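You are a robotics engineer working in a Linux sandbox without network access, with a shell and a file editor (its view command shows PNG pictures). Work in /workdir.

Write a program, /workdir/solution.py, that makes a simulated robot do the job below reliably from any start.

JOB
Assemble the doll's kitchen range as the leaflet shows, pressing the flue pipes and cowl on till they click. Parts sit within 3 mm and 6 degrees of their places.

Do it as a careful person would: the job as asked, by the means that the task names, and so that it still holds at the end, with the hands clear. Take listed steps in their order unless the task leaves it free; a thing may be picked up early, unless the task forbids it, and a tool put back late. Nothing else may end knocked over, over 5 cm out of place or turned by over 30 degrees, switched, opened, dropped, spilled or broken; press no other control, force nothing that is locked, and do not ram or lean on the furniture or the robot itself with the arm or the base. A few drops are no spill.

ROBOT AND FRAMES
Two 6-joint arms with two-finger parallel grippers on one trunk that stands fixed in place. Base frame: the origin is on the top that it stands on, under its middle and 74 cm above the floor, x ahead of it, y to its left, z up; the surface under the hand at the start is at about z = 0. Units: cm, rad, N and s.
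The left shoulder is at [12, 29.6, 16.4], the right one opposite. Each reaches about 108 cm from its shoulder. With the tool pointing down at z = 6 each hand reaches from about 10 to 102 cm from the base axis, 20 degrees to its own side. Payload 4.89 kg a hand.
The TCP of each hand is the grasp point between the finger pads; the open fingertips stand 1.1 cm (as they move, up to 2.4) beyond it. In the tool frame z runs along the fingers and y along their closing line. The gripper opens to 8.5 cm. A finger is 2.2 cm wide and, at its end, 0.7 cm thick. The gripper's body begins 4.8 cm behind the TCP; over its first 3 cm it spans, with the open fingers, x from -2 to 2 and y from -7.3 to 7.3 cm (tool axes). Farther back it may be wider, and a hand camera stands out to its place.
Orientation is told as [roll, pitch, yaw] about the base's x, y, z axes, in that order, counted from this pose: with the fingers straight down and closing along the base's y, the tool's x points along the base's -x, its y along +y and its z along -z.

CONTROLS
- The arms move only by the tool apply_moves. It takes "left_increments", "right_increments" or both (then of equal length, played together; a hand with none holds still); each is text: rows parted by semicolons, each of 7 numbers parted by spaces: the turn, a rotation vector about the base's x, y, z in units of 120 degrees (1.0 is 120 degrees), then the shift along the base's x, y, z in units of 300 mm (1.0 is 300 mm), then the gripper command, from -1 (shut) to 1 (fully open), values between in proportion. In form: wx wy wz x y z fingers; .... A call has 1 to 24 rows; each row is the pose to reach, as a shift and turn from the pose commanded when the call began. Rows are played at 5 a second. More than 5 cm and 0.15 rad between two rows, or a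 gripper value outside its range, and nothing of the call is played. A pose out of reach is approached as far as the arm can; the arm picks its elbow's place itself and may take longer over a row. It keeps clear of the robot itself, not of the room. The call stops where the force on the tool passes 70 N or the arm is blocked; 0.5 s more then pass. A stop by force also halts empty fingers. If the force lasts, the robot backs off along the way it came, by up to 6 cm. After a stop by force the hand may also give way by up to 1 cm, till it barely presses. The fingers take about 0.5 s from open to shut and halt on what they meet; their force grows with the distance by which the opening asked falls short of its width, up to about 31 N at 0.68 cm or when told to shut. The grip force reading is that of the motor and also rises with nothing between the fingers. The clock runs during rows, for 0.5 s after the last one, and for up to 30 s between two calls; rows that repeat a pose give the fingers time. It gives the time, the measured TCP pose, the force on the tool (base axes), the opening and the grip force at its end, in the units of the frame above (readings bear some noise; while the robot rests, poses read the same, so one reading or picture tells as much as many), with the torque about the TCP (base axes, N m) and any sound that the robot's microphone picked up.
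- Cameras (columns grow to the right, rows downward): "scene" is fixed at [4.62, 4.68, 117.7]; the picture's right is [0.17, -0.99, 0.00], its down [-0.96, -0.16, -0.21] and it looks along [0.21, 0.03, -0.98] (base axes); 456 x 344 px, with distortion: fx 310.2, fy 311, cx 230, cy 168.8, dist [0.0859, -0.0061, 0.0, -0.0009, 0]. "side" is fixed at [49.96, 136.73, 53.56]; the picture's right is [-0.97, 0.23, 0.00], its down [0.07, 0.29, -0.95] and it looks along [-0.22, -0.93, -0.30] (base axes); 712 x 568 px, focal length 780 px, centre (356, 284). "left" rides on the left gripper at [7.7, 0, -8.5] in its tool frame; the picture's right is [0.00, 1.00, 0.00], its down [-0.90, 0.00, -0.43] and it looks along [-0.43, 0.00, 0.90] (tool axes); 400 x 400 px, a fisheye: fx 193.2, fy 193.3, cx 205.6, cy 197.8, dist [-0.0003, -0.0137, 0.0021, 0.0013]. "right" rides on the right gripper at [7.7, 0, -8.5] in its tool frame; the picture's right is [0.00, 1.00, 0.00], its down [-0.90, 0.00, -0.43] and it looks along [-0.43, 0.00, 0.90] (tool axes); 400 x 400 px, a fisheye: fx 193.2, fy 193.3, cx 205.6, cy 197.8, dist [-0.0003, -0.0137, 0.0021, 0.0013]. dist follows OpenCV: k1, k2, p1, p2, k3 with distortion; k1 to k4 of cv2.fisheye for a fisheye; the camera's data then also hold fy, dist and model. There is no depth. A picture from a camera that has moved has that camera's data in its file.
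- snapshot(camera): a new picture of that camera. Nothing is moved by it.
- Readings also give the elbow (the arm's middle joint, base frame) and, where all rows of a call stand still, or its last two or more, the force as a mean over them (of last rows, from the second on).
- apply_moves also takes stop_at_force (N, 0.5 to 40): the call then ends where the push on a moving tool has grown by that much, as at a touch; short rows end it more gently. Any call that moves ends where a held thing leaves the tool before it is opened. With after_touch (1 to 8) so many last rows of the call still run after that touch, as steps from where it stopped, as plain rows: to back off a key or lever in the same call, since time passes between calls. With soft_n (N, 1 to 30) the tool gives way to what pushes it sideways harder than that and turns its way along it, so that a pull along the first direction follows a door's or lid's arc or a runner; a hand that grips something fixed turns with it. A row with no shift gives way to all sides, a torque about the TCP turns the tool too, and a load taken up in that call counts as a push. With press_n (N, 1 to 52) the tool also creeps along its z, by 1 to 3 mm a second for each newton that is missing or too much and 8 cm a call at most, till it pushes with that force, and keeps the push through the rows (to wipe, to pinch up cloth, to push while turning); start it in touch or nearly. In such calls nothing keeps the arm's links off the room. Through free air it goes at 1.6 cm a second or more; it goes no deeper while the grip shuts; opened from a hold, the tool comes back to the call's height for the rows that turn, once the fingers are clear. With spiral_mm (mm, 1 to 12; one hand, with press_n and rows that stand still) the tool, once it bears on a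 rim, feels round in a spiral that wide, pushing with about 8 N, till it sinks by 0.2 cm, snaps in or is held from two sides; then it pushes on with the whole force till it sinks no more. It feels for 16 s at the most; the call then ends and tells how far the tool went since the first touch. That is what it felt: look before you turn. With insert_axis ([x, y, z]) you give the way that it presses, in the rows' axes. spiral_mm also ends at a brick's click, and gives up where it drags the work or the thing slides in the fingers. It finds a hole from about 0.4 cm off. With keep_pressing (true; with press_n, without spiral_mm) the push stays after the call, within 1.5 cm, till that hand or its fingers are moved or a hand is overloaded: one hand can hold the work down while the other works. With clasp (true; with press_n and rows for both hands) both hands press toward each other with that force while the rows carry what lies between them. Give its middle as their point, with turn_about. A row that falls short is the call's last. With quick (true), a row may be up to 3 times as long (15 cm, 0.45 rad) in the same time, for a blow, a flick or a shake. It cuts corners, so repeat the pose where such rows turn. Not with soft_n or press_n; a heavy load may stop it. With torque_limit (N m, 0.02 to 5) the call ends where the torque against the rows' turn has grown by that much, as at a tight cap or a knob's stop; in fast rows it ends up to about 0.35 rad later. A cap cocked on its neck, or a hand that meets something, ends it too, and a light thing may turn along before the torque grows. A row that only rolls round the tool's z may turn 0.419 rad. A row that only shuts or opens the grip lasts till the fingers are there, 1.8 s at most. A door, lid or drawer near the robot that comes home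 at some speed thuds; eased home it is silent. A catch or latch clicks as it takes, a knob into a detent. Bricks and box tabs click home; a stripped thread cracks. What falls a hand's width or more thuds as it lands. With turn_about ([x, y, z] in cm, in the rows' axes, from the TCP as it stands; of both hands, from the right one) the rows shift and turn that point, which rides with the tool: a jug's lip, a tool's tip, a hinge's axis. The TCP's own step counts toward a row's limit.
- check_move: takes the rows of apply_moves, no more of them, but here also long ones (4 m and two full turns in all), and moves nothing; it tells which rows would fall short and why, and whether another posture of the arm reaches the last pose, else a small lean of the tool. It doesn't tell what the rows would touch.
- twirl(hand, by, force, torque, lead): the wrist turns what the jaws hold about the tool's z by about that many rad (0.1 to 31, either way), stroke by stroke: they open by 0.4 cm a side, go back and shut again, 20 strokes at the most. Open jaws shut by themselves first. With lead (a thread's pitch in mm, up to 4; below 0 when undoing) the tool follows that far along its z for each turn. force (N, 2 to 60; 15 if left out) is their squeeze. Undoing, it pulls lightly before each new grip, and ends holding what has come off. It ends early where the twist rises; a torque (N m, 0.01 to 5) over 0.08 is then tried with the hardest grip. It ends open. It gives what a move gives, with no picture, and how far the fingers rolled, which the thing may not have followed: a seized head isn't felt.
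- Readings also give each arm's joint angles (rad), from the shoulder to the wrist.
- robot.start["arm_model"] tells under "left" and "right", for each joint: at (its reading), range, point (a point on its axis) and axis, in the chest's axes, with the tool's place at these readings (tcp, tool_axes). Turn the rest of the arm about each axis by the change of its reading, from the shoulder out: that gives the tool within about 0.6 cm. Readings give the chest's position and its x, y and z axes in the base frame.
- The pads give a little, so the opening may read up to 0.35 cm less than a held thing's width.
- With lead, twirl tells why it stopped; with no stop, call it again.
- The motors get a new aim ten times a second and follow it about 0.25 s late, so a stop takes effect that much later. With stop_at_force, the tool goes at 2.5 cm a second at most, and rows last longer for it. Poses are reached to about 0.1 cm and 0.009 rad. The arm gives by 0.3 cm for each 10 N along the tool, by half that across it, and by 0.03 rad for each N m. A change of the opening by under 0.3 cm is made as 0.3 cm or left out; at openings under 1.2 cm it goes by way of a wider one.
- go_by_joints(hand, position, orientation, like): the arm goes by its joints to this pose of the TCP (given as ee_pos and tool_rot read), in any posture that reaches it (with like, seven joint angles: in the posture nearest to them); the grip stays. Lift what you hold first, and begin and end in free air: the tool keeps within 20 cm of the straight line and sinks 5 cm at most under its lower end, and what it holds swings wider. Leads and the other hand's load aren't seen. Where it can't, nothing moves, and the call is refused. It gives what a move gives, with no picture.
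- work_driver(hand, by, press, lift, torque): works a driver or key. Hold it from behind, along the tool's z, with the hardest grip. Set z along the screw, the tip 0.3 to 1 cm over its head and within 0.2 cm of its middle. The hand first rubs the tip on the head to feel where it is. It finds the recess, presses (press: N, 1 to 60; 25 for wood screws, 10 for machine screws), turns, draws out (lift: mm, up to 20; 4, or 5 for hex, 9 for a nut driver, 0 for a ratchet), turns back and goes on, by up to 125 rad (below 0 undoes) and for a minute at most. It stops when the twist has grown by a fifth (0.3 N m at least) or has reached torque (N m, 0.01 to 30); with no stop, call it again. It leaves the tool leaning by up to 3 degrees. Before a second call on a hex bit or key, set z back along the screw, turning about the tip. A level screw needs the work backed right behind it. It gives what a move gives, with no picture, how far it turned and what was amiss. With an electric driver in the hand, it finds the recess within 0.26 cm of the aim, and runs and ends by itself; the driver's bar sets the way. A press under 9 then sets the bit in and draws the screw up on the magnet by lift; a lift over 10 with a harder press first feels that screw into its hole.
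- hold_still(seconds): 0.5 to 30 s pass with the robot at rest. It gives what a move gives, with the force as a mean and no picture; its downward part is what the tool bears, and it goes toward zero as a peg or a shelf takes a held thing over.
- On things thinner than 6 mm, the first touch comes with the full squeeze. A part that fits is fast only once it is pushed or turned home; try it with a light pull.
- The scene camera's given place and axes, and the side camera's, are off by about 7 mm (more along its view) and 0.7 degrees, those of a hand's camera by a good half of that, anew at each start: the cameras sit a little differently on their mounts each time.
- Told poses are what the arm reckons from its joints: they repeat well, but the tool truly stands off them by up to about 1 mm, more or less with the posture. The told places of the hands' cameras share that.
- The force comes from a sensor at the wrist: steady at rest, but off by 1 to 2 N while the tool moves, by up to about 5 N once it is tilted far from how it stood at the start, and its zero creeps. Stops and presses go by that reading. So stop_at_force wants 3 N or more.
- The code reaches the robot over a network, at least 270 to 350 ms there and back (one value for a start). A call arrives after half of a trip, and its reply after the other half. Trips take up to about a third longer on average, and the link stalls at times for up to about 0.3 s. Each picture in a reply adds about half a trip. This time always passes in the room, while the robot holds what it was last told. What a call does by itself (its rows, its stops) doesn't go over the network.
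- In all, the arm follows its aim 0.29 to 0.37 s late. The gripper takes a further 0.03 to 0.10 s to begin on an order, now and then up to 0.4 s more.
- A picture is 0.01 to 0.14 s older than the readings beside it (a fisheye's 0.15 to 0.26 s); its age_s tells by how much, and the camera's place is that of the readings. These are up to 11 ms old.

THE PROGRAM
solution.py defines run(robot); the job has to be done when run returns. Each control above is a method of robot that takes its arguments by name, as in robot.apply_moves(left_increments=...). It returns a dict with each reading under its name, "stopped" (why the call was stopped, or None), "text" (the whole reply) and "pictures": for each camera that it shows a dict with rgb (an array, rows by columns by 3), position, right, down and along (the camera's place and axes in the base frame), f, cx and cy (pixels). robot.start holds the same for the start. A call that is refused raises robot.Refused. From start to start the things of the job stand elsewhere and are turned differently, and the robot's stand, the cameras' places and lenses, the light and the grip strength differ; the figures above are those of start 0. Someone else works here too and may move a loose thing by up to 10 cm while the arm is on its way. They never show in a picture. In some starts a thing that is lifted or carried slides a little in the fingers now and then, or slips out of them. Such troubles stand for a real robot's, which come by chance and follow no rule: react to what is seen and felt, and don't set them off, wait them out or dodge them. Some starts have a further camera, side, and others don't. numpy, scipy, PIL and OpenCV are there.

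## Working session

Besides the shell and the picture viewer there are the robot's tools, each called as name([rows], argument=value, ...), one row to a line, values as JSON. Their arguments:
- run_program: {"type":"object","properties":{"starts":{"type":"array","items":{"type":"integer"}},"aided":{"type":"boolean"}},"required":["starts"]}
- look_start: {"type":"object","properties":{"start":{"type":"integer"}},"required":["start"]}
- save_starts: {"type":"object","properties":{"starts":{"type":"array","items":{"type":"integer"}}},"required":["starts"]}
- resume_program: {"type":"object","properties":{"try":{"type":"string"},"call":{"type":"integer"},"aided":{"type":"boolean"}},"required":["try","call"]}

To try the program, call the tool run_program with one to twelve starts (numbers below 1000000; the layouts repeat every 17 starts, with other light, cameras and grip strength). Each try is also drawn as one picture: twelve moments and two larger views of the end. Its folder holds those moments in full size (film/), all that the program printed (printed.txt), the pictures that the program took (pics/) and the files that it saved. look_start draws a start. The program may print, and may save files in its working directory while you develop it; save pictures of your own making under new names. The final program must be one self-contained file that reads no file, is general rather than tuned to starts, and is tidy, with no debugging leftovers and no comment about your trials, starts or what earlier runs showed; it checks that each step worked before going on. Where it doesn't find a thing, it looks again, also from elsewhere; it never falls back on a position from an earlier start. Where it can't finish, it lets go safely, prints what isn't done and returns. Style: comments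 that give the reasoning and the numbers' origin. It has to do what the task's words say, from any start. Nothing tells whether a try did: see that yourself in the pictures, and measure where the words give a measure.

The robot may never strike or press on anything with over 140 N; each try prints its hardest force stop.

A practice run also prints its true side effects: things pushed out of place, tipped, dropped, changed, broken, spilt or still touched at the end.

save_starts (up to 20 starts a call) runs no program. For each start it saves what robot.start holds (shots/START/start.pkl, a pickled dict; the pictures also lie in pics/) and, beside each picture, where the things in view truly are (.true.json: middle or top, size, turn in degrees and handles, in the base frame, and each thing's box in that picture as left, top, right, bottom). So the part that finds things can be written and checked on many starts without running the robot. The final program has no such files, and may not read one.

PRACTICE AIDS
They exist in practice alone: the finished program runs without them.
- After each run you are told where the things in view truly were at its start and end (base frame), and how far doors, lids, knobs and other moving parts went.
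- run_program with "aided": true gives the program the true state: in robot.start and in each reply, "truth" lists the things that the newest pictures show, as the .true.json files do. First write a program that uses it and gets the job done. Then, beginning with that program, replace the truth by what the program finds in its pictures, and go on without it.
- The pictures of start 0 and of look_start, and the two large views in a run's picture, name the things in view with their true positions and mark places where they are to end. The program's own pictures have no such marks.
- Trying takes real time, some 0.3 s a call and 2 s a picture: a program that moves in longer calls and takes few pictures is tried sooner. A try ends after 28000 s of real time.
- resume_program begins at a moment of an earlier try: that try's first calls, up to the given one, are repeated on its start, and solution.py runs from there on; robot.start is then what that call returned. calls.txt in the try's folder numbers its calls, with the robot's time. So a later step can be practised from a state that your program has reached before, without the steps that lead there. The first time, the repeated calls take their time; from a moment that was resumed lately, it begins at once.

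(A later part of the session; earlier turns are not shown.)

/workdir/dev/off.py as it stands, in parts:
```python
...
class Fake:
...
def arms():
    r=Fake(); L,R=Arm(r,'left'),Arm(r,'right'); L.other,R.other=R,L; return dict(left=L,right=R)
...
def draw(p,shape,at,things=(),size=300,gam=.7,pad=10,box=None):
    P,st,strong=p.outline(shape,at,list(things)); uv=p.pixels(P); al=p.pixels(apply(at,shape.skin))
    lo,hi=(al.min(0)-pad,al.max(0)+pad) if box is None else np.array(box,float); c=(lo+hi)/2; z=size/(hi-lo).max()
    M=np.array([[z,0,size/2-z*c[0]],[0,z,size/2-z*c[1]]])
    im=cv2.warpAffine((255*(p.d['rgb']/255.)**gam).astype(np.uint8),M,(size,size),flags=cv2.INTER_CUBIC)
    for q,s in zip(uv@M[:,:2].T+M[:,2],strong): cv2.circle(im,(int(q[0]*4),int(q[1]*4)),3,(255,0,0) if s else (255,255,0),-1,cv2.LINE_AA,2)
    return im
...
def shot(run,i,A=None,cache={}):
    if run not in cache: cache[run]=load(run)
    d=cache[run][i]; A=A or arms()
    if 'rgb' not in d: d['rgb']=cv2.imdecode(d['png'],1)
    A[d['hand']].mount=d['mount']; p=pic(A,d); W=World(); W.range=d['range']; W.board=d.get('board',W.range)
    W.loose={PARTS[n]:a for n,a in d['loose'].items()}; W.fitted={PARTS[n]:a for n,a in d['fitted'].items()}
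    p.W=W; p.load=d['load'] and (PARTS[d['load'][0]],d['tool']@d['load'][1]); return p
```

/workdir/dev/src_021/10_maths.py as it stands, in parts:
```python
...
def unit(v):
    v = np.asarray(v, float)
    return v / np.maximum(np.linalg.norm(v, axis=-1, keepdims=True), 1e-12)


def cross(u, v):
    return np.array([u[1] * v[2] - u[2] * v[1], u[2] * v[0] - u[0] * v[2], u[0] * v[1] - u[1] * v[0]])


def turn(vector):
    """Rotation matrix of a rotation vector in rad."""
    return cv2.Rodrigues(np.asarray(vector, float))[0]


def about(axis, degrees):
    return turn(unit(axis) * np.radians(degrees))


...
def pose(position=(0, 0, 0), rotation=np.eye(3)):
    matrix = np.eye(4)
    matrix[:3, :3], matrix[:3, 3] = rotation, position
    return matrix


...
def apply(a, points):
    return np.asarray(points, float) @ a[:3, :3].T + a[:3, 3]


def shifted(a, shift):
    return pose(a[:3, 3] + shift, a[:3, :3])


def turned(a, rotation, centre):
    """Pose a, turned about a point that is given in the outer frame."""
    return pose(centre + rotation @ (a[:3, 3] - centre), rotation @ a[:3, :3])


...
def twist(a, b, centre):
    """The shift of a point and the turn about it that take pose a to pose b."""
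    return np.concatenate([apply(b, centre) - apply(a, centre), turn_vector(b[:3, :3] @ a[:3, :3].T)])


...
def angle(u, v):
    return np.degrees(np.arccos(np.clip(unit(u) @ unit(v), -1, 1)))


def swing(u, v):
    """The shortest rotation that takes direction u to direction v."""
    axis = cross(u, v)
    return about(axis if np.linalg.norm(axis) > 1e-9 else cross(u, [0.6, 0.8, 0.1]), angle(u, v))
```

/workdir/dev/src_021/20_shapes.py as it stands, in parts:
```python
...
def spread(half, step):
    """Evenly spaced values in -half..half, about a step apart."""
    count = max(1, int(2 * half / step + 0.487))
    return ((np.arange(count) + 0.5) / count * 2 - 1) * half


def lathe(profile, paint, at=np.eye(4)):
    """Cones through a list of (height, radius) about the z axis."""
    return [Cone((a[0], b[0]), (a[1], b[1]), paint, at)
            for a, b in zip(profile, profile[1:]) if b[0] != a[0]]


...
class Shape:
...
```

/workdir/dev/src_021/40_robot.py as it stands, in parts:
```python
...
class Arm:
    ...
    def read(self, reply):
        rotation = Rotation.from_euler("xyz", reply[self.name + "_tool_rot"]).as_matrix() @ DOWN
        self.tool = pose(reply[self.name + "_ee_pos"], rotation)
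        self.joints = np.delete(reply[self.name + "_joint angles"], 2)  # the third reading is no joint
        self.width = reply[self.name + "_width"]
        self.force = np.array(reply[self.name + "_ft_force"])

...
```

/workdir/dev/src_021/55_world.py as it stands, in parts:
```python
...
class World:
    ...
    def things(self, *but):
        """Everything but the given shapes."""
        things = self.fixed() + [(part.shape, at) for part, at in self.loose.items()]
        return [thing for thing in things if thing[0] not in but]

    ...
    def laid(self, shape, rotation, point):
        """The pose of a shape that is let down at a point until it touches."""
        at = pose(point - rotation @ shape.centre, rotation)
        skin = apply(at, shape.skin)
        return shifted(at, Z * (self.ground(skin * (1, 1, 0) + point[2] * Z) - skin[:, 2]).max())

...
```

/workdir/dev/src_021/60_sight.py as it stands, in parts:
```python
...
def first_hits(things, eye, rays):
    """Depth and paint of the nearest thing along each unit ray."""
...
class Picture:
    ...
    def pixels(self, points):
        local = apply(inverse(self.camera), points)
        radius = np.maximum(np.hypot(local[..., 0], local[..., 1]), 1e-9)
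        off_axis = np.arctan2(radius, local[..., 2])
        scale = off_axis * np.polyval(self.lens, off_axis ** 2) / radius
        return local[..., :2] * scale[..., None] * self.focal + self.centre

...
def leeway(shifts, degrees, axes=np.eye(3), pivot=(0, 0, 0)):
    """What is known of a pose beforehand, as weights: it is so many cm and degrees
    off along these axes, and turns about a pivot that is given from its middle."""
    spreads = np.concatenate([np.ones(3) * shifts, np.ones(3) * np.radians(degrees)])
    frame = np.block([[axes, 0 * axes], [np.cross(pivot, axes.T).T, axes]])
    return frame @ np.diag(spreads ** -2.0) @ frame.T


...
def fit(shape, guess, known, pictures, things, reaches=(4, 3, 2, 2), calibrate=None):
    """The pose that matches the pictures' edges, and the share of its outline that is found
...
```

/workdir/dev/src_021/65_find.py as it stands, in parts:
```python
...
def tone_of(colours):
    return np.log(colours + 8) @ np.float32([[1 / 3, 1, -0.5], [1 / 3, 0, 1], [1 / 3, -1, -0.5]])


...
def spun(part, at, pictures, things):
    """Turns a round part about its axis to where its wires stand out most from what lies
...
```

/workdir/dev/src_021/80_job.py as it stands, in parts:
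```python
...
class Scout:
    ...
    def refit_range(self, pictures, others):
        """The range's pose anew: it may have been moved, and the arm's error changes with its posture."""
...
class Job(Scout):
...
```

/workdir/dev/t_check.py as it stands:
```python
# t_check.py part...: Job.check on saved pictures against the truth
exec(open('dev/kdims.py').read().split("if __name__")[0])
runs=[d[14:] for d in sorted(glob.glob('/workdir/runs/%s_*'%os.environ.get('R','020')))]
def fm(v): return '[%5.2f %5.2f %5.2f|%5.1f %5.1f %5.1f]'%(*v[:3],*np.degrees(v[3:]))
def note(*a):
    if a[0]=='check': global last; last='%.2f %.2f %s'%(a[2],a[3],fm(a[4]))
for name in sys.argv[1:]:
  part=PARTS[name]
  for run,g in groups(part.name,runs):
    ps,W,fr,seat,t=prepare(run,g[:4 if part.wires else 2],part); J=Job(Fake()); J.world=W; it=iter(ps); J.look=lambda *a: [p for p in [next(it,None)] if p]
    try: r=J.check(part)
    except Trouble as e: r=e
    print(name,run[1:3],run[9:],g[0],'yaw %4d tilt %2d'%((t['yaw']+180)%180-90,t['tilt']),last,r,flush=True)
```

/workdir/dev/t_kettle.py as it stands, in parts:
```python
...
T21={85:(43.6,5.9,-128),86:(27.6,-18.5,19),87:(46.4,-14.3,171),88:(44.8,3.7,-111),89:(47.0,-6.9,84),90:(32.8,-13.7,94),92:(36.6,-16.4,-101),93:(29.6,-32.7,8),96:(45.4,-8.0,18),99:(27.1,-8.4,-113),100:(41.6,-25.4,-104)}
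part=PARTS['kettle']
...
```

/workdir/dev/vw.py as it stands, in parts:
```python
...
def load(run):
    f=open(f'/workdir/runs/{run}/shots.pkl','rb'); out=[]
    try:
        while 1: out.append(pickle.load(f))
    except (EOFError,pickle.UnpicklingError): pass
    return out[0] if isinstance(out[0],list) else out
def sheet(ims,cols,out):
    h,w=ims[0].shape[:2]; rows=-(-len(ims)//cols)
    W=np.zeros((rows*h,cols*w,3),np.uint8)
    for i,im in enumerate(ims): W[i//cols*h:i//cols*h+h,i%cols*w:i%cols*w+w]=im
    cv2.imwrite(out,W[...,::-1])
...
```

```bash
cd /workdir; cat > /tmp/t3.py <<'EOF'
exec(open('dev/t_kettle.py').read().split('for R in sys.argv')[0])
def body(d,top=0): return lathe([(0, 1.05), (0.35, 1.05), (0.35, 1.4-d), (0.8, 1.6-d), (1.8, 1.59-d), (2.42-top, 1.32-d), (2.78-top, 0.2)], "blue")
shapes=[Shape(body(d)+part.wires) for d in (0,0.04,0.08,0.12)]
R=sys.argv[1]
for run in [d[14:] for d in sorted(glob.glob('/workdir/runs/%s_*'%R))]:
    D=load(run)
    h=next((i for i,d in enumerate(D) if d['tag'].startswith('take') and 'kettle' in d['loose'] and i+1<len(D) and D[i+1]['load'] and D[i+1]['load'][0]=='kettle'),None)
    if h is None: continue
    t=D[h]['truth'].get('tiny kettle'); t=(*t['centre'][:2],t['yaw']) if t else T21.get(int(run[9:]))
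    A=arms(); ps=[shot(run,i,A,{run:D}) for i in range(h-3,h+1)]; W=ps[0].W
    at=W.laid(part.shape,about(Z,t[2]+90),np.array([t[0],t[1],3.0])); s=run[9:].ljust(4)
    for sh in shapes: s+=' %.2f'%fit(sh,at,leeway((0.3,0.3,0.005),(0.1,0.1,3)),ps,W.things(part.shape),(3,2,2))[1]
    s+=' | z'
    for sh in shapes: s+=' %5.2f'%(fit(sh,at,leeway((0.3,0.3,0.3),(0.1,0.1,3)),ps,W.things(part.shape),(3,2,2))[0][2,3]-0.9)
    c=[i for i,d in enumerate(D) if d['tag'].startswith('look<check') and list(d['fitted'])[-1]=='kettle'][-4:]
    if len(c)==4:
        ps=[shot(run,i,A,{run:D}) for i in c]; J=Job(Fake()); W=J.world=ps[0].W; fr=J.refit_range(ps,[]); at=fr@pose(part.seat); s+=' | hob'
        for sh in shapes: s+=' %.2f'%fit(sh,at,leeway((0.3,0.3,0.005),(0.1,0.1,3)),ps,W.things(part.shape),(3,2,2))[1]
        s+=' | z'
        for sh in shapes: s+=' %5.2f'%(fit(sh,at,leeway((0.3,0.3,0.3),(0.1,0.1,3)),ps,W.things(part.shape),(3,2,2))[0][2,3]-at[2,3])
    print(s,flush=True)
EOF
(./py /tmp/t3.py 020 > /tmp/o1 2>&1 & ./py /tmp/t3.py 021 > /tmp/o2 2>&1; wait); cat /tmp/o1 /tmp/o2; for s in 85 86 87 88 89 90 92 93 96 100; do awk '/move kettle/{f=1} f' runs/021_start$s/log.txt | grep -m3 -E " (load|probe|check) " | sed -E 's/^ *[0-9]+ p[0-9]+ c[0-9]+ //; s/\(0.00 0.00 0.00\)//' | awk '/probe/{printf "%s %s %s ; ",$1,$2,$3;next}{printf "%s ; ",$0}'; echo; done
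```

```text
51   0.63 0.70 0.75 0.74 | z -0.29 -0.15 -0.05  0.26 | hob 0.73 0.63 0.54 0.50 | z  0.04  0.18  0.29  0.31
52   0.69 0.77 0.82 0.80 | z -0.25 -0.16 -0.05  0.23 | hob 0.77 0.70 0.58 0.53 | z  0.01  0.15  0.11  0.12
54   0.69 0.76 0.82 0.82 | z -0.22 -0.13 -0.06  0.23 | hob 0.80 0.73 0.62 0.55 | z -0.01  0.11  0.13  0.25
58   0.64 0.75 0.82 0.80 | z -0.39 -0.19 -0.07  0.18 | hob 0.69 0.61 0.52 0.49 | z  0.08  0.15  0.13  0.27
59   0.74 0.83 0.86 0.83 | z -0.35 -0.11 -0.01  0.48 | hob 0.82 0.73 0.61 0.56 | z -0.02  0.23  0.35  0.35
61   0.66 0.75 0.81 0.79 | z -0.24 -0.11 -0.05  0.31 | hob 0.31 0.31 0.31 0.31 | z -0.13 -0.02 -0.02  0.05
64   0.72 0.80 0.84 0.79 | z -0.31 -0.14 -0.01  0.32 | hob 0.80 0.76 0.67 0.60 | z -0.02  0.10  0.13  0.18
67   0.62 0.72 0.79 0.76 | z -0.49 -0.19 -0.05  0.19 | hob 0.31 0.32 0.31 0.30 | z  0.13  0.15  0.12  0.22
70   0.62 0.72 0.78 0.77 | z -0.34 -0.16 -0.08  0.17 | hob 0.62 0.54 0.49 0.48 | z  0.25  0.43  0.57  0.62
74   0.64 0.72 0.76 0.71 | z -0.37 -0.15 -0.01  0.30 | hob 0.74 0.67 0.57 0.52 | z -0.01  0.14  0.16  0.14
77   0.65 0.71 0.74 0.73 | z -0.24 -0.08 -0.02  0.25 | hob 0.71 0.67 0.60 0.54 | z  0.00  0.12  0.12  0.22
100  0.67 0.77 0.79 0.72 | z -0.30 -0.17 -0.00  0.22 | hob 0.68 0.66 0.60 0.56 | z -0.08  0.21  0.30  0.31
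85   0.65 0.73 0.79 0.77 | z -0.42 -0.17 -0.05  0.21 | hob 0.72 0.64 0.56 0.52 | z  0.05  0.14  0.12  0.22
86   0.64 0.70 0.73 0.69 | z -0.35 -0.20 -0.09  0.15 | hob 0.81 0.71 0.55 0.47 | z  0.03  0.17  0.17  0.19
87   0.71 0.77 0.81 0.81 | z -0.38 -0.06 -0.04  0.15 | hob 0.73 0.68 0.59 0.55 | z -0.00  0.13  0.02  0.10
88   0.65 0.77 0.82 0.79 | z -0.29 -0.15 -0.07  0.15 | hob 0.75 0.65 0.61 0.53 | z  0.06  0.05  0.09  0.20
89   0.62 0.69 0.73 0.72 | z -0.35 -0.17 -0.07  0.08 | hob 0.76 0.69 0.67 0.60 | z  0.04  0.15  0.36  0.39
90   0.67 0.80 0.84 0.77 | z -0.52 -0.15  0.06  0.37 | hob 0.74 0.68 0.58 0.56 | z -0.01  0.11  0.06  0.15
92   0.67 0.76 0.80 0.74 | z -0.28 -0.13 -0.01  0.22 | hob 0.73 0.67 0.56 0.51 | z  0.01  0.15  0.16  0.23
93   0.72 0.80 0.86 0.84 | z -0.39 -0.14 -0.07  0.17 | hob 0.80 0.75 0.64 0.58 | z -0.02  0.14  0.37  0.36
96   0.66 0.76 0.80 0.81 | z -0.24 -0.14 -0.09  0.22 | hob 0.77 0.71 0.64 0.56 | z  0.01  0.17  0.29  0.13
99   0.63 0.70 0.71 0.67 | z -0.44 -0.17 -0.03  0.13 | hob 0.34 0.37 0.36 0.35 | z -0.03  0.02  0.09 -0.05
load 0.55 [0.00 0.01 0.10|-4.9 -0.3 0.9] ; probe True -0.15 ; check kettle 0.67 0.67 [-0.05 0.02 0.03|-0.4 0.7 -1.6] ; 
load 0.50 [-0.06 -0.07 0.03|5.6 -0.9 -6.8] ; probe False -0.17 ; check kettle 0.78 0.77 [-0.03 0.04 0.01|-0.5 0.8 5.8] ; 
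load 0.69 [0.01 0.06 0.14|-2.6 0.2 0.5] ; probe True -0.03 ; check kettle 0.64 0.65 [0.04 0.01 -0.02|-0.8 0.4 -0.2] ; 
load 0.73 [-0.00 -0.01 0.06|1.4 -0.5 1.5] ; probe True -0.13 ; check kettle 0.69 0.67 [-0.01 -0.05 0.07|-0.6 -0.0 -0.6] ; 
load 0.65 [-0.01 -0.04 0.03|3.4 0.1 -1.5] ; probe True -0.08 ; check kettle 0.70 0.69 [-0.19 -0.07 0.02|-0.6 0.5 0.6] ; 
load 0.53 [0.00 0.02 0.10|-3.9 0.0 -0.1] ; probe False -0.20 ; check kettle 0.67 0.69 [-0.01 -0.03 -0.03|-0.5 0.8 -1.6] ; 
load 0.67 [-0.01 0.05 0.06|-2.9 -0.2 0.4] ; probe True -0.03 ; check kettle 0.68 0.68 [-0.05 0.01 -0.02|-0.2 0.6 -1.1] ; 
load 0.79 [-0.02 0.02 0.13|2.1 1.1 0.1] ; probe True -0.02 ; check kettle 0.75 0.75 [0.01 0.03 -0.03|0.0 0.4 -0.7] ; 
load 0.75 [-0.02 0.04 0.06|2.8 1.3 0.2] ; probe False -0.18 ; check kettle 0.70 0.72 [-0.05 0.11 -0.01|-0.5 0.7 -0.6] ; 
load 0.72 [0.00 0.01 0.04|2.6 0.2 0.5] ; probe True -0.15 ; check kettle 0.66 0.70 [-0.00 -0.09 -0.09|-0.5 0.4 0.2] ; 
```

```bash
cd /workdir; cat src/10_maths.py | sed -n 1,92p | grep -n "^def \|^import\|^from"; grep -n "figure\|has_thick" src/*.py; sed -n 1,200p src/20_shapes.py | grep -n -A12 "^def wire\|^class Rod\|^def spread"; ./py dev/t_check.py kettle
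```

```text
1:import itertools
2:from dataclasses import dataclass, replace
3:from functools import cached_property, lru_cache
5:import cv2
6:import numpy as np
7:from scipy import ndimage
8:from scipy.optimize import linear_sum_assignment
9:from scipy.spatial import ConvexHull
10:from scipy.spatial.transform import Rotation
20:def unit(v):
25:def cross(u, v):
29:def turn(vector):
34:def about(axis, degrees):
38:def turn_vector(matrix):
42:def pose(position=(0, 0, 0), rotation=np.eye(3)):
48:def inverse(a):
52:def apply(a, points):
56:def shifted(a, shift):
60:def turned(a, rotation, centre):
65:def gap(a, b):
71:def between(a, b, share):
76:def twist(a, b, centre):
81:def twisted(a, change, centre):
85:def angle(u, v):
89:def swing(u, v):
src/30_models.py:98:        self.has_thick_wires = any(rod.radius > 0.1 for rod in self.wires)
src/30_models.py:99:        self.figure = self.shape if self.has_thick_wires else self.plain.shape
src/65_find.py:172:    if part.has_thick_wires:
src/65_find.py:173:        at = fit(part.figure, at, leeway((0.2, 0.2, 0.1), (4, 4, 2)), pictures, things, (6, 4, 3, 2, 2))[0]
src/70_plan.py:131:        lever = guess[:3, :3] @ (self.grasp.pinch.point - part.figure.centre)
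src/70_plan.py:132:        known = leeway((0.05, 0.02, 0.05), (0.3, 1.5, 5 if part.has_thick_wires else 0.3), self.arm.tool[:3, :3], lever)
src/70_plan.py:133:        return fit(part.figure, guess, known, [picture], things, (4, 3, 2, 2) if part.has_thick_wires else (3, 2, 2))
src/80_job.py:250:        picture, shape, things = Picture(arm), part.figure, world.things(part.shape)
104:def spread(half, step):
105-    """Evenly spaced values in -half..half, about a step apart."""
106-    count = max(1, int(2 * half / step + 0.487))
107-    return ((np.arange(count) + 0.5) / count * 2 - 1) * half
108-
109-
110-def lathe(profile, paint, at=np.eye(4)):
111-    """Cones through a list of (height, radius) about the z axis."""
112-    return [Cone((a[0], b[0]), (a[1], b[1]), paint, at)
113-            for a, b in zip(profile, profile[1:]) if b[0] != a[0]]
114-
115-
116:def wire(points, radius, paint):
117-    """Rods from point to point."""
118-    points = np.array(points, float)
119-    return [Cone((0, np.linalg.norm(b - a)), (radius, radius), paint, pose(a, swing(Z, b - a)))
120-            for a, b in zip(points, points[1:])]
121-
122-
123-class Shape:
124-    def __init__(self, solids, holes=(), step=0.16):
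125-        self.solids, self.holes, self.step = list(solids), list(holes), step
126-        self.members = self.solids + self.holes
127-        self.into = [inverse(s.at) for s in self.members]
128-        self.paints = np.array([s.paint for s in self.members])
kettle 20 51 133 yaw    1 tilt  0 0.66 0.67 [-0.09  0.14  0.01| -1.0   1.0   0.9] True
kettle 20 52 129 yaw    0 tilt  0 0.71 0.72 [ 0.01  0.09 -0.02| -0.6   0.5   0.6] True
kettle 20 54 155 yaw    0 tilt  0 0.77 0.77 [-0.08 -0.15 -0.02| -0.2   0.7   0.6] True
kettle 20 58 192 yaw   -1 tilt  0 0.62 0.60 [-0.07  0.03  0.09| -0.9   0.2  -1.0] True
kettle 20 59 145 yaw    0 tilt  0 0.77 0.77 [ 0.00 -0.03 -0.05| -0.2   0.2   0.5] True
kettle 20 61 176 yaw   -4 tilt  0 0.73 0.74 [-0.23  0.09  0.04| -0.6   0.4   0.2] True
kettle 20 61 217 yaw   52 tilt 113 0.35 0.38 [-0.09 -0.03  0.02|  3.2 -14.0 -155.8] None
kettle 20 64 151 yaw   -7 tilt  0 0.75 0.74 [-0.07  0.04 -0.06| -0.5   0.6  -6.8] False
kettle 20 64 161 yaw    0 tilt  0 0.75 0.76 [-0.07  0.01 -0.05| -0.4   0.7  -0.4] True
kettle 20 67 158 yaw    1 tilt  0 0.67 0.69 [ 0.05 -0.02  0.02| -0.6   0.5   1.4] True
kettle 20 67 309 yaw   75 tilt 129 0.36 0.38 [-0.13  0.12 -0.20| -2.4   2.2 -132.4] None
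kettle 20 70 158 yaw    8 tilt  0 0.68 0.68 [-0.03  0.02  0.02| -0.4   0.4   7.6] False
kettle 20 70 189 yaw    2 tilt 10 0.72 0.73 [-0.08  0.00  0.23|  6.9  -6.4   0.5] False
kettle 20 74 168 yaw   -1 tilt  0 0.68 0.69 [-0.02  0.05 -0.01| -0.4   0.6  -0.5] True
kettle 20 77 152 yaw    1 tilt  0 0.64 0.68 [-0.15 -0.09  0.00| -0.4   0.6   0.6] True
kettle 20 77 165 yaw    0 tilt  0 0.64 0.65 [-0.05 -0.14 -0.03| -0.7   0.4   0.1] True
```

```bash
cd /workdir; cat > /tmp/t4.py <<'EOF'
exec(open('dev/off.py').read())
part=PARTS['kettle']; ims=[]
def blue_score(at,pictures,things):
    tot=[]
    for p in pictures:
        c=apply(at,part.plain.shape.centre); cells=np.stack(np.meshgrid(*[np.linspace(-3,3,61)]*2),-1).reshape(-1,2)
        pts=c+cells@swing(Z,c-p.eye)[:,:2].T
        paints=first_hits(things+[(part.shape,at)],p.eye,unit(pts-p.eye))[1]
        red=tone_of(cv2.remap(p.image,np.float32(p.pixels(pts))[None],None,cv2.INTER_LINEAR))[0,:,1]
        tot.append(-np.corrcoef(red,paints=='blue')[0,1])
    return np.mean(tot)
for run,idx in (('021_start99',(131,132,133,134)),('021_start99',(135,136,137)),('021_start99',(135,)),('021_start99',(141,142,143,144)),('021_start99',(145,146,147,148)),('021_start99',(151,152,153,154)),('020_start70',(189,190,191,192))):
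    A=arms(); ps=[shot(run,i,A) for i in idx]; W=ps[0].W; things=W.things(part.shape)
    at=W.range@pose(part.seat); at=fit(part.plain.shape,shifted(at,0.2*Z),leeway(0.3,6),ps,things,(6,4,3,2,2))[0]; mid=apply(at,1.4*Z); res=[]; t=time.time()
    at=spun(part,at,ps,things); 
    def d(a): v=twist(W.range@pose(part.seat),a,part.shape.centre); return '[%5.2f %5.2f %5.2f] tilt %4.1f yaw %4d'%(*v[:3],angle(a[:3,2],Z),np.degrees(np.arctan2(a[1,0],a[0,0])))
    print(run,idx,'now',d(at),'%.3f'%blue_score(at,ps,things))
    for flip in (0,180):
        for ax in (Z*0,X,-X,Y,-Y):
            g=turned(at@pose(rotation=about(Z,flip)),turn(np.radians(12)*ax),mid)
            a,f=fit(part.shape,g,leeway((0.2,0.2,0.2),(8,8,8)),ps,things,(5,4,3,2,2)); res.append((blue_score(a,ps,things),f,a,flip))
    for r in sorted(res,key=lambda r:-r[0])[:2]+[max(res,key=lambda r:r[1])]+[max((r for r in res if r[3]!=max(res,key=lambda r:r[0])[3]),key=lambda r:r[0])]: print('     %.3f %.2f'%r[:2],d(r[2]))
    print('   %.1f s'%(time.time()-t)); a=max(res,key=lambda r:r[0])[2]
    if len(idx)==4: ims+=[draw(p,part.shape,a,things,size=220,pad=8) for p in ps]
sheet(ims,4,'/tmp/a.png')
EOF
./py /tmp/t4.py
```

```text
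021_start99 (131, 132, 133, 134) now [ 0.25  0.63  0.08] tilt  6.8 yaw  147 0.712
     0.720 0.63 [-0.07  0.10  0.18] tilt 12.4 yaw  -25
     0.719 0.62 [ 0.29  0.81  0.01] tilt 16.0 yaw  153
     0.720 0.63 [-0.07  0.10  0.18] tilt 12.4 yaw  -25
     0.719 0.62 [ 0.29  0.81  0.01] tilt 16.0 yaw  153
   3.2 s
021_start99 (135, 136, 137) now [-0.09  0.46  0.25] tilt 15.4 yaw  171 0.677
     0.689 0.61 [-0.16  0.27  0.12] tilt 28.2 yaw  168
     0.676 0.59 [-0.20 -0.21  0.16] tilt  7.3 yaw   -9
     0.689 0.61 [-0.16  0.27  0.12] tilt 28.2 yaw  168
     0.676 0.59 [-0.20 -0.21  0.16] tilt  7.3 yaw   -9
   2.5 s
021_start99 (135,) now [-0.18 -0.09 -0.07] tilt 10.4 yaw  -32 0.775
     0.783 0.64 [ 0.03  0.31 -0.38] tilt 18.7 yaw  160
     0.776 0.64 [-0.18 -0.19 -0.27] tilt 12.9 yaw  -26
     0.773 0.65 [-0.24 -0.15 -0.25] tilt 12.6 yaw  -34
     0.776 0.64 [-0.18 -0.19 -0.27] tilt 12.9 yaw  -26
   0.8 s
021_start99 (141, 142, 143, 144) now [ 0.04  0.14  0.28] tilt  7.0 yaw   21 0.686
     0.698 0.55 [ 0.12  0.34  0.27] tilt 15.9 yaw   20
     0.695 0.54 [ 0.15  0.19  0.28] tilt  5.0 yaw   18
     0.682 0.56 [-0.21  0.20  0.29] tilt 22.0 yaw   23
     0.688 0.55 [-0.08  0.90  0.26] tilt  4.3 yaw -164
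   3.3 s
021_start99 (145, 146, 147, 148) now [ 0.06  0.88  0.27] tilt  5.0 yaw  173 0.707
     0.738 0.63 [ 0.04  0.70  0.22] tilt  7.8 yaw  173
     0.725 0.63 [-0.05 -0.04  0.12] tilt  6.5 yaw   -6
     0.725 0.63 [-0.05 -0.04  0.12] tilt  6.5 yaw   -6
     0.725 0.63 [-0.05 -0.04  0.12] tilt  6.5 yaw   -6
   3.3 s
021_start99 (151, 152, 153, 154) now [-0.36  0.97  0.22] tilt 20.9 yaw -173 0.657
     0.682 0.52 [-0.27  0.41  0.26] tilt 24.4 yaw   13
     0.677 0.48 [-0.31  0.23  0.22] tilt 22.3 yaw    8
     0.682 0.52 [-0.27  0.41  0.26] tilt 24.4 yaw   13
     0.662 0.48 [-0.43  1.09  0.17] tilt 24.6 yaw -171
   3.3 s
020_start70 (189, 190, 191, 192) now [-0.13 -0.08  0.07] tilt  9.5 yaw    0 0.702
     0.702 0.74 [-0.13 -0.08  0.07] tilt  9.6 yaw    0
     0.702 0.74 [-0.13 -0.08  0.07] tilt  9.5 yaw    0
     0.702 0.74 [-0.13 -0.08  0.07] tilt  9.6 yaw    0
     0.673 0.68 [-0.15  0.68  0.17] tilt  9.5 yaw -179
   3.2 s
```

View /tmp/a.png

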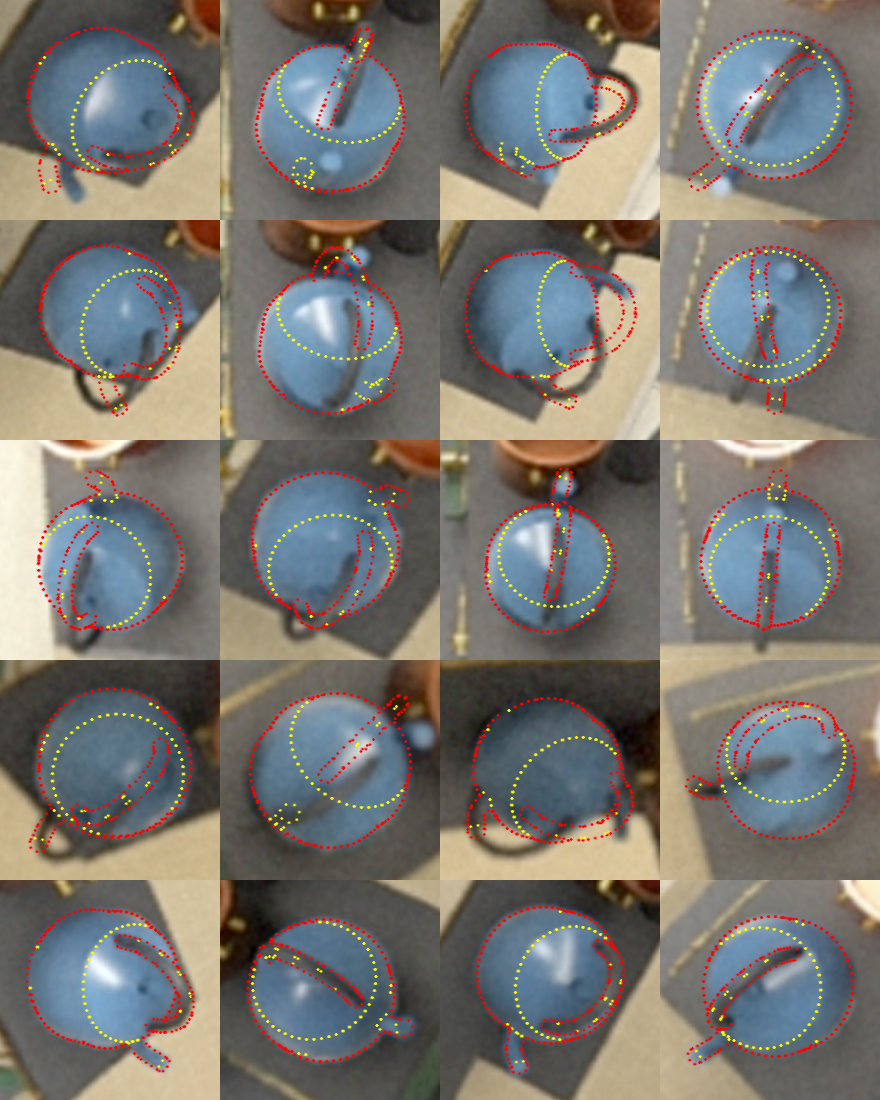

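```bash
cd /workdir; cat > /tmp/k.py <<'EOF'
BALL = (1.35, 1.55)
def wire_marks(part):
    return [np.vstack([apply(rod.at, spread(rod.half[2], 0.25)[:, None] * Z) for rod in part.wires if rod.paint == paint]) for paint in ("black", "blue")]
def kettle_scores(part, middle, rotations, pictures):
    score = np.zeros(len(rotations))
    for picture in pictures:
        tone, ahead = tone_of(picture.image), middle - picture.eye
        size = int(0.45 * picture.focal[0] / np.linalg.norm(ahead)) * 2 + 1
        dark = np.minimum(cv2.morphologyEx(tone[..., 0], cv2.MORPH_BLACKHAT, np.ones((size, size))) / 0.3, 1)
        column, row = np.clip(picture.pixels(middle), size, 399 - size).astype(int)
        blue = np.clip(1.3 - (tone[..., 1] - np.median(tone[row - size:row + size, column - size:column + size, 1])) / 0.35, 0, 1)
        for marks, layer, outside in zip(wire_marks(part), (dark, blue), (False, True)):
            rays = ahead + (marks - BALL[0] * Z) @ rotations.transpose(0, 2, 1)
            beside = np.linalg.norm(np.cross(unit(rays), ahead), axis=-1) > BALL[1] + 0.1
            seen = beside if outside else beside | ((rays - ahead) @ ahead < 0)
            likeness = cv2.remap(cv2.GaussianBlur(layer, (0, 0), 1), np.float32(picture.pixels(picture.eye + rays)), None, cv2.INTER_LINEAR)
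            score += (seen * (likeness - 0.25)).mean(axis=1)
    return score / len(pictures)
def rolled(part, at, pictures, things):
    middle = apply(at, BALL[0] * Z)
    rotations = Rotation.random(30000, 0).as_matrix()
    rotations = rotations[rotations[:, 2, 2] > 0]
    score = kettle_scores(part, middle, rotations, pictures); res = []
    for _ in range(4):
        best = rotations[score.argmax()]; s0 = score.max()
        score[np.einsum("nij,ij->n", rotations, best) > 2.85] = -9
        a, f = fit(part.shape, pose(middle - BALL[0] * best[:, 2], best), leeway((0.2, 0.2, 0.2), 6), pictures, things, (4, 3, 2, 2))
        res.append((kettle_scores(part, apply(a, BALL[0] * Z), a[None, :3, :3], pictures)[0], f, a, s0))
    return res
EOF
cat > /tmp/t4.py <<'EOF'
exec(open('dev/off.py').read()); exec(open('/tmp/k.py').read())
part=PARTS['kettle']; ims=[]
for run,idx in (('021_start99',(131,132,133,134)),('021_start99',(135,136,137)),('021_start99',(135,)),('021_start99',(141,142,143,144)),('021_start99',(145,146,147,148)),('021_start99',(151,152,153,154)),('020_start70',(189,190,191,192)),('020_start64',(151,152,153,154))):
    A=arms(); ps=[shot(run,i,A) for i in idx]; W=ps[0].W; things=W.things(part.shape)
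    at=W.range@pose(part.seat); at=fit(part.plain.shape,shifted(at,0.2*Z),leeway(0.3,6),ps,things,(6,4,3,2,2))[0]; t=time.time()
    def d(a): v=twist(W.range@pose(part.seat),a,part.shape.centre); return '[%5.2f %5.2f %5.2f] tilt %4.1f yaw %4d'%(*v[:3],angle(a[:3,2],Z),np.degrees(np.arctan2(a[1,0],a[0,0])))
    print(run,idx); res=rolled(part,at,ps,things)
    for r in res: print('     %.3f -> %.3f %.2f'%(r[3],*r[:2]),d(r[2]))
    print('   %.1f s'%(time.time()-t)); a=max(res,key=lambda r:r[0])[2]
    if len(idx)==4: ims+=[draw(p,part.shape,a,things,size=200,pad=8) for p in ps]
sheet(ims,4,'/tmp/a.png')
EOF
./py /tmp/t4.py
```

```text
021_start99 (131, 132, 133, 134)
     0.560 -> 0.828 0.74 [ 0.06  0.19  0.20] tilt 19.6 yaw  -14
     0.482 -> 0.439 0.71 [ 0.25  0.89 -0.06] tilt 19.5 yaw  165
     0.361 -> 0.343 0.45 [-0.05  0.90 -0.22] tilt 72.7 yaw  -12
     0.357 -> 0.345 0.50 [ 0.36  1.01 -0.93] tilt 81.8 yaw  161
   1.1 s
021_start99 (135, 136, 137)
     0.706 -> 0.824 0.77 [-0.12  0.23  0.12] tilt 20.4 yaw  -14
     0.400 -> 0.180 0.56 [ 0.27 -0.08 -0.02] tilt 51.1 yaw  -69
     0.368 -> 0.309 0.60 [-0.28 -0.21  0.08] tilt 12.4 yaw  -20
     0.334 -> 0.179 0.59 [-0.32  0.18  0.08] tilt 47.2 yaw  125
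   0.8 s
021_start99 (135,)
     0.888 -> 1.129 0.83 [-0.13  0.20  0.02] tilt 20.9 yaw  -14
     0.705 -> 0.657 0.65 [ 0.08  0.25 -0.19] tilt 37.1 yaw  -26
     0.656 -> 0.586 0.65 [-0.34 -0.27 -0.28] tilt 14.9 yaw  -25
     0.624 -> 0.534 0.64 [ 0.38  0.01  0.18] tilt 39.4 yaw  -38
   0.3 s
021_start99 (141, 142, 143, 144)
     0.807 -> 1.078 0.75 [ 0.02  0.42  0.24] tilt 29.3 yaw  173
     0.454 -> 0.501 0.72 [-0.06 -0.24 -0.15] tilt 29.4 yaw   -6
     0.422 -> 0.351 0.57 [-0.29  0.58  0.16] tilt 37.6 yaw  138
     0.382 -> 0.486 0.50 [ 0.40  0.46  0.00] tilt 41.1 yaw -168
   1.1 s
021_start99 (145, 146, 147, 148)
     0.692 -> 0.769 0.77 [-0.00  0.36  0.19] tilt 29.6 yaw  173
     0.410 -> 0.425 0.74 [-0.10 -0.30 -0.21] tilt 30.0 yaw   -6
     0.338 -> 0.766 0.74 [-0.00  0.35  0.17] tilt 30.7 yaw  173
     0.287 -> 0.244 0.57 [ 0.12  1.15 -0.11] tilt 81.1 yaw  -16
   1.1 s
021_start99 (151, 152, 153, 154)
     0.621 -> 0.761 0.67 [-0.08  0.50  0.28] tilt 33.7 yaw -177
     0.373 -> 0.424 0.63 [-0.02 -0.15 -0.14] tilt 33.8 yaw    2
     0.361 -> 0.326 0.46 [-0.13  1.32 -0.25] tilt 93.4 yaw    8
     0.357 -> 0.360 0.43 [-0.24  1.08  0.06] tilt 66.1 yaw   19
   1.1 s
020_start70 (189, 190, 191, 192)
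     0.894 -> 1.021 0.74 [-0.13 -0.08  0.07] tilt  9.5 yaw    0
     0.493 -> 0.489 0.57 [-0.00 -0.26 -0.06] tilt 22.0 yaw    6
     0.461 -> 0.519 0.48 [-0.34 -0.26  0.18] tilt 26.0 yaw    5
     0.439 -> 0.430 0.53 [-0.62 -0.19 -0.32] tilt 73.2 yaw   48
   1.1 s
020_start64 (151, 152, 153, 154)
     0.954 -> 1.209 0.81 [-0.12  0.13 -0.10] tilt  0.7 yaw   -6
     0.537 -> 0.480 0.59 [-0.41  0.14 -0.17] tilt 25.9 yaw    5
     0.479 -> 0.430 0.55 [ 0.29  0.04 -0.34] tilt 36.4 yaw  -16
     0.475 -> 0.479 0.76 [-0.02  0.89 -0.11] tilt  0.7 yaw  172
   1.1 s
```

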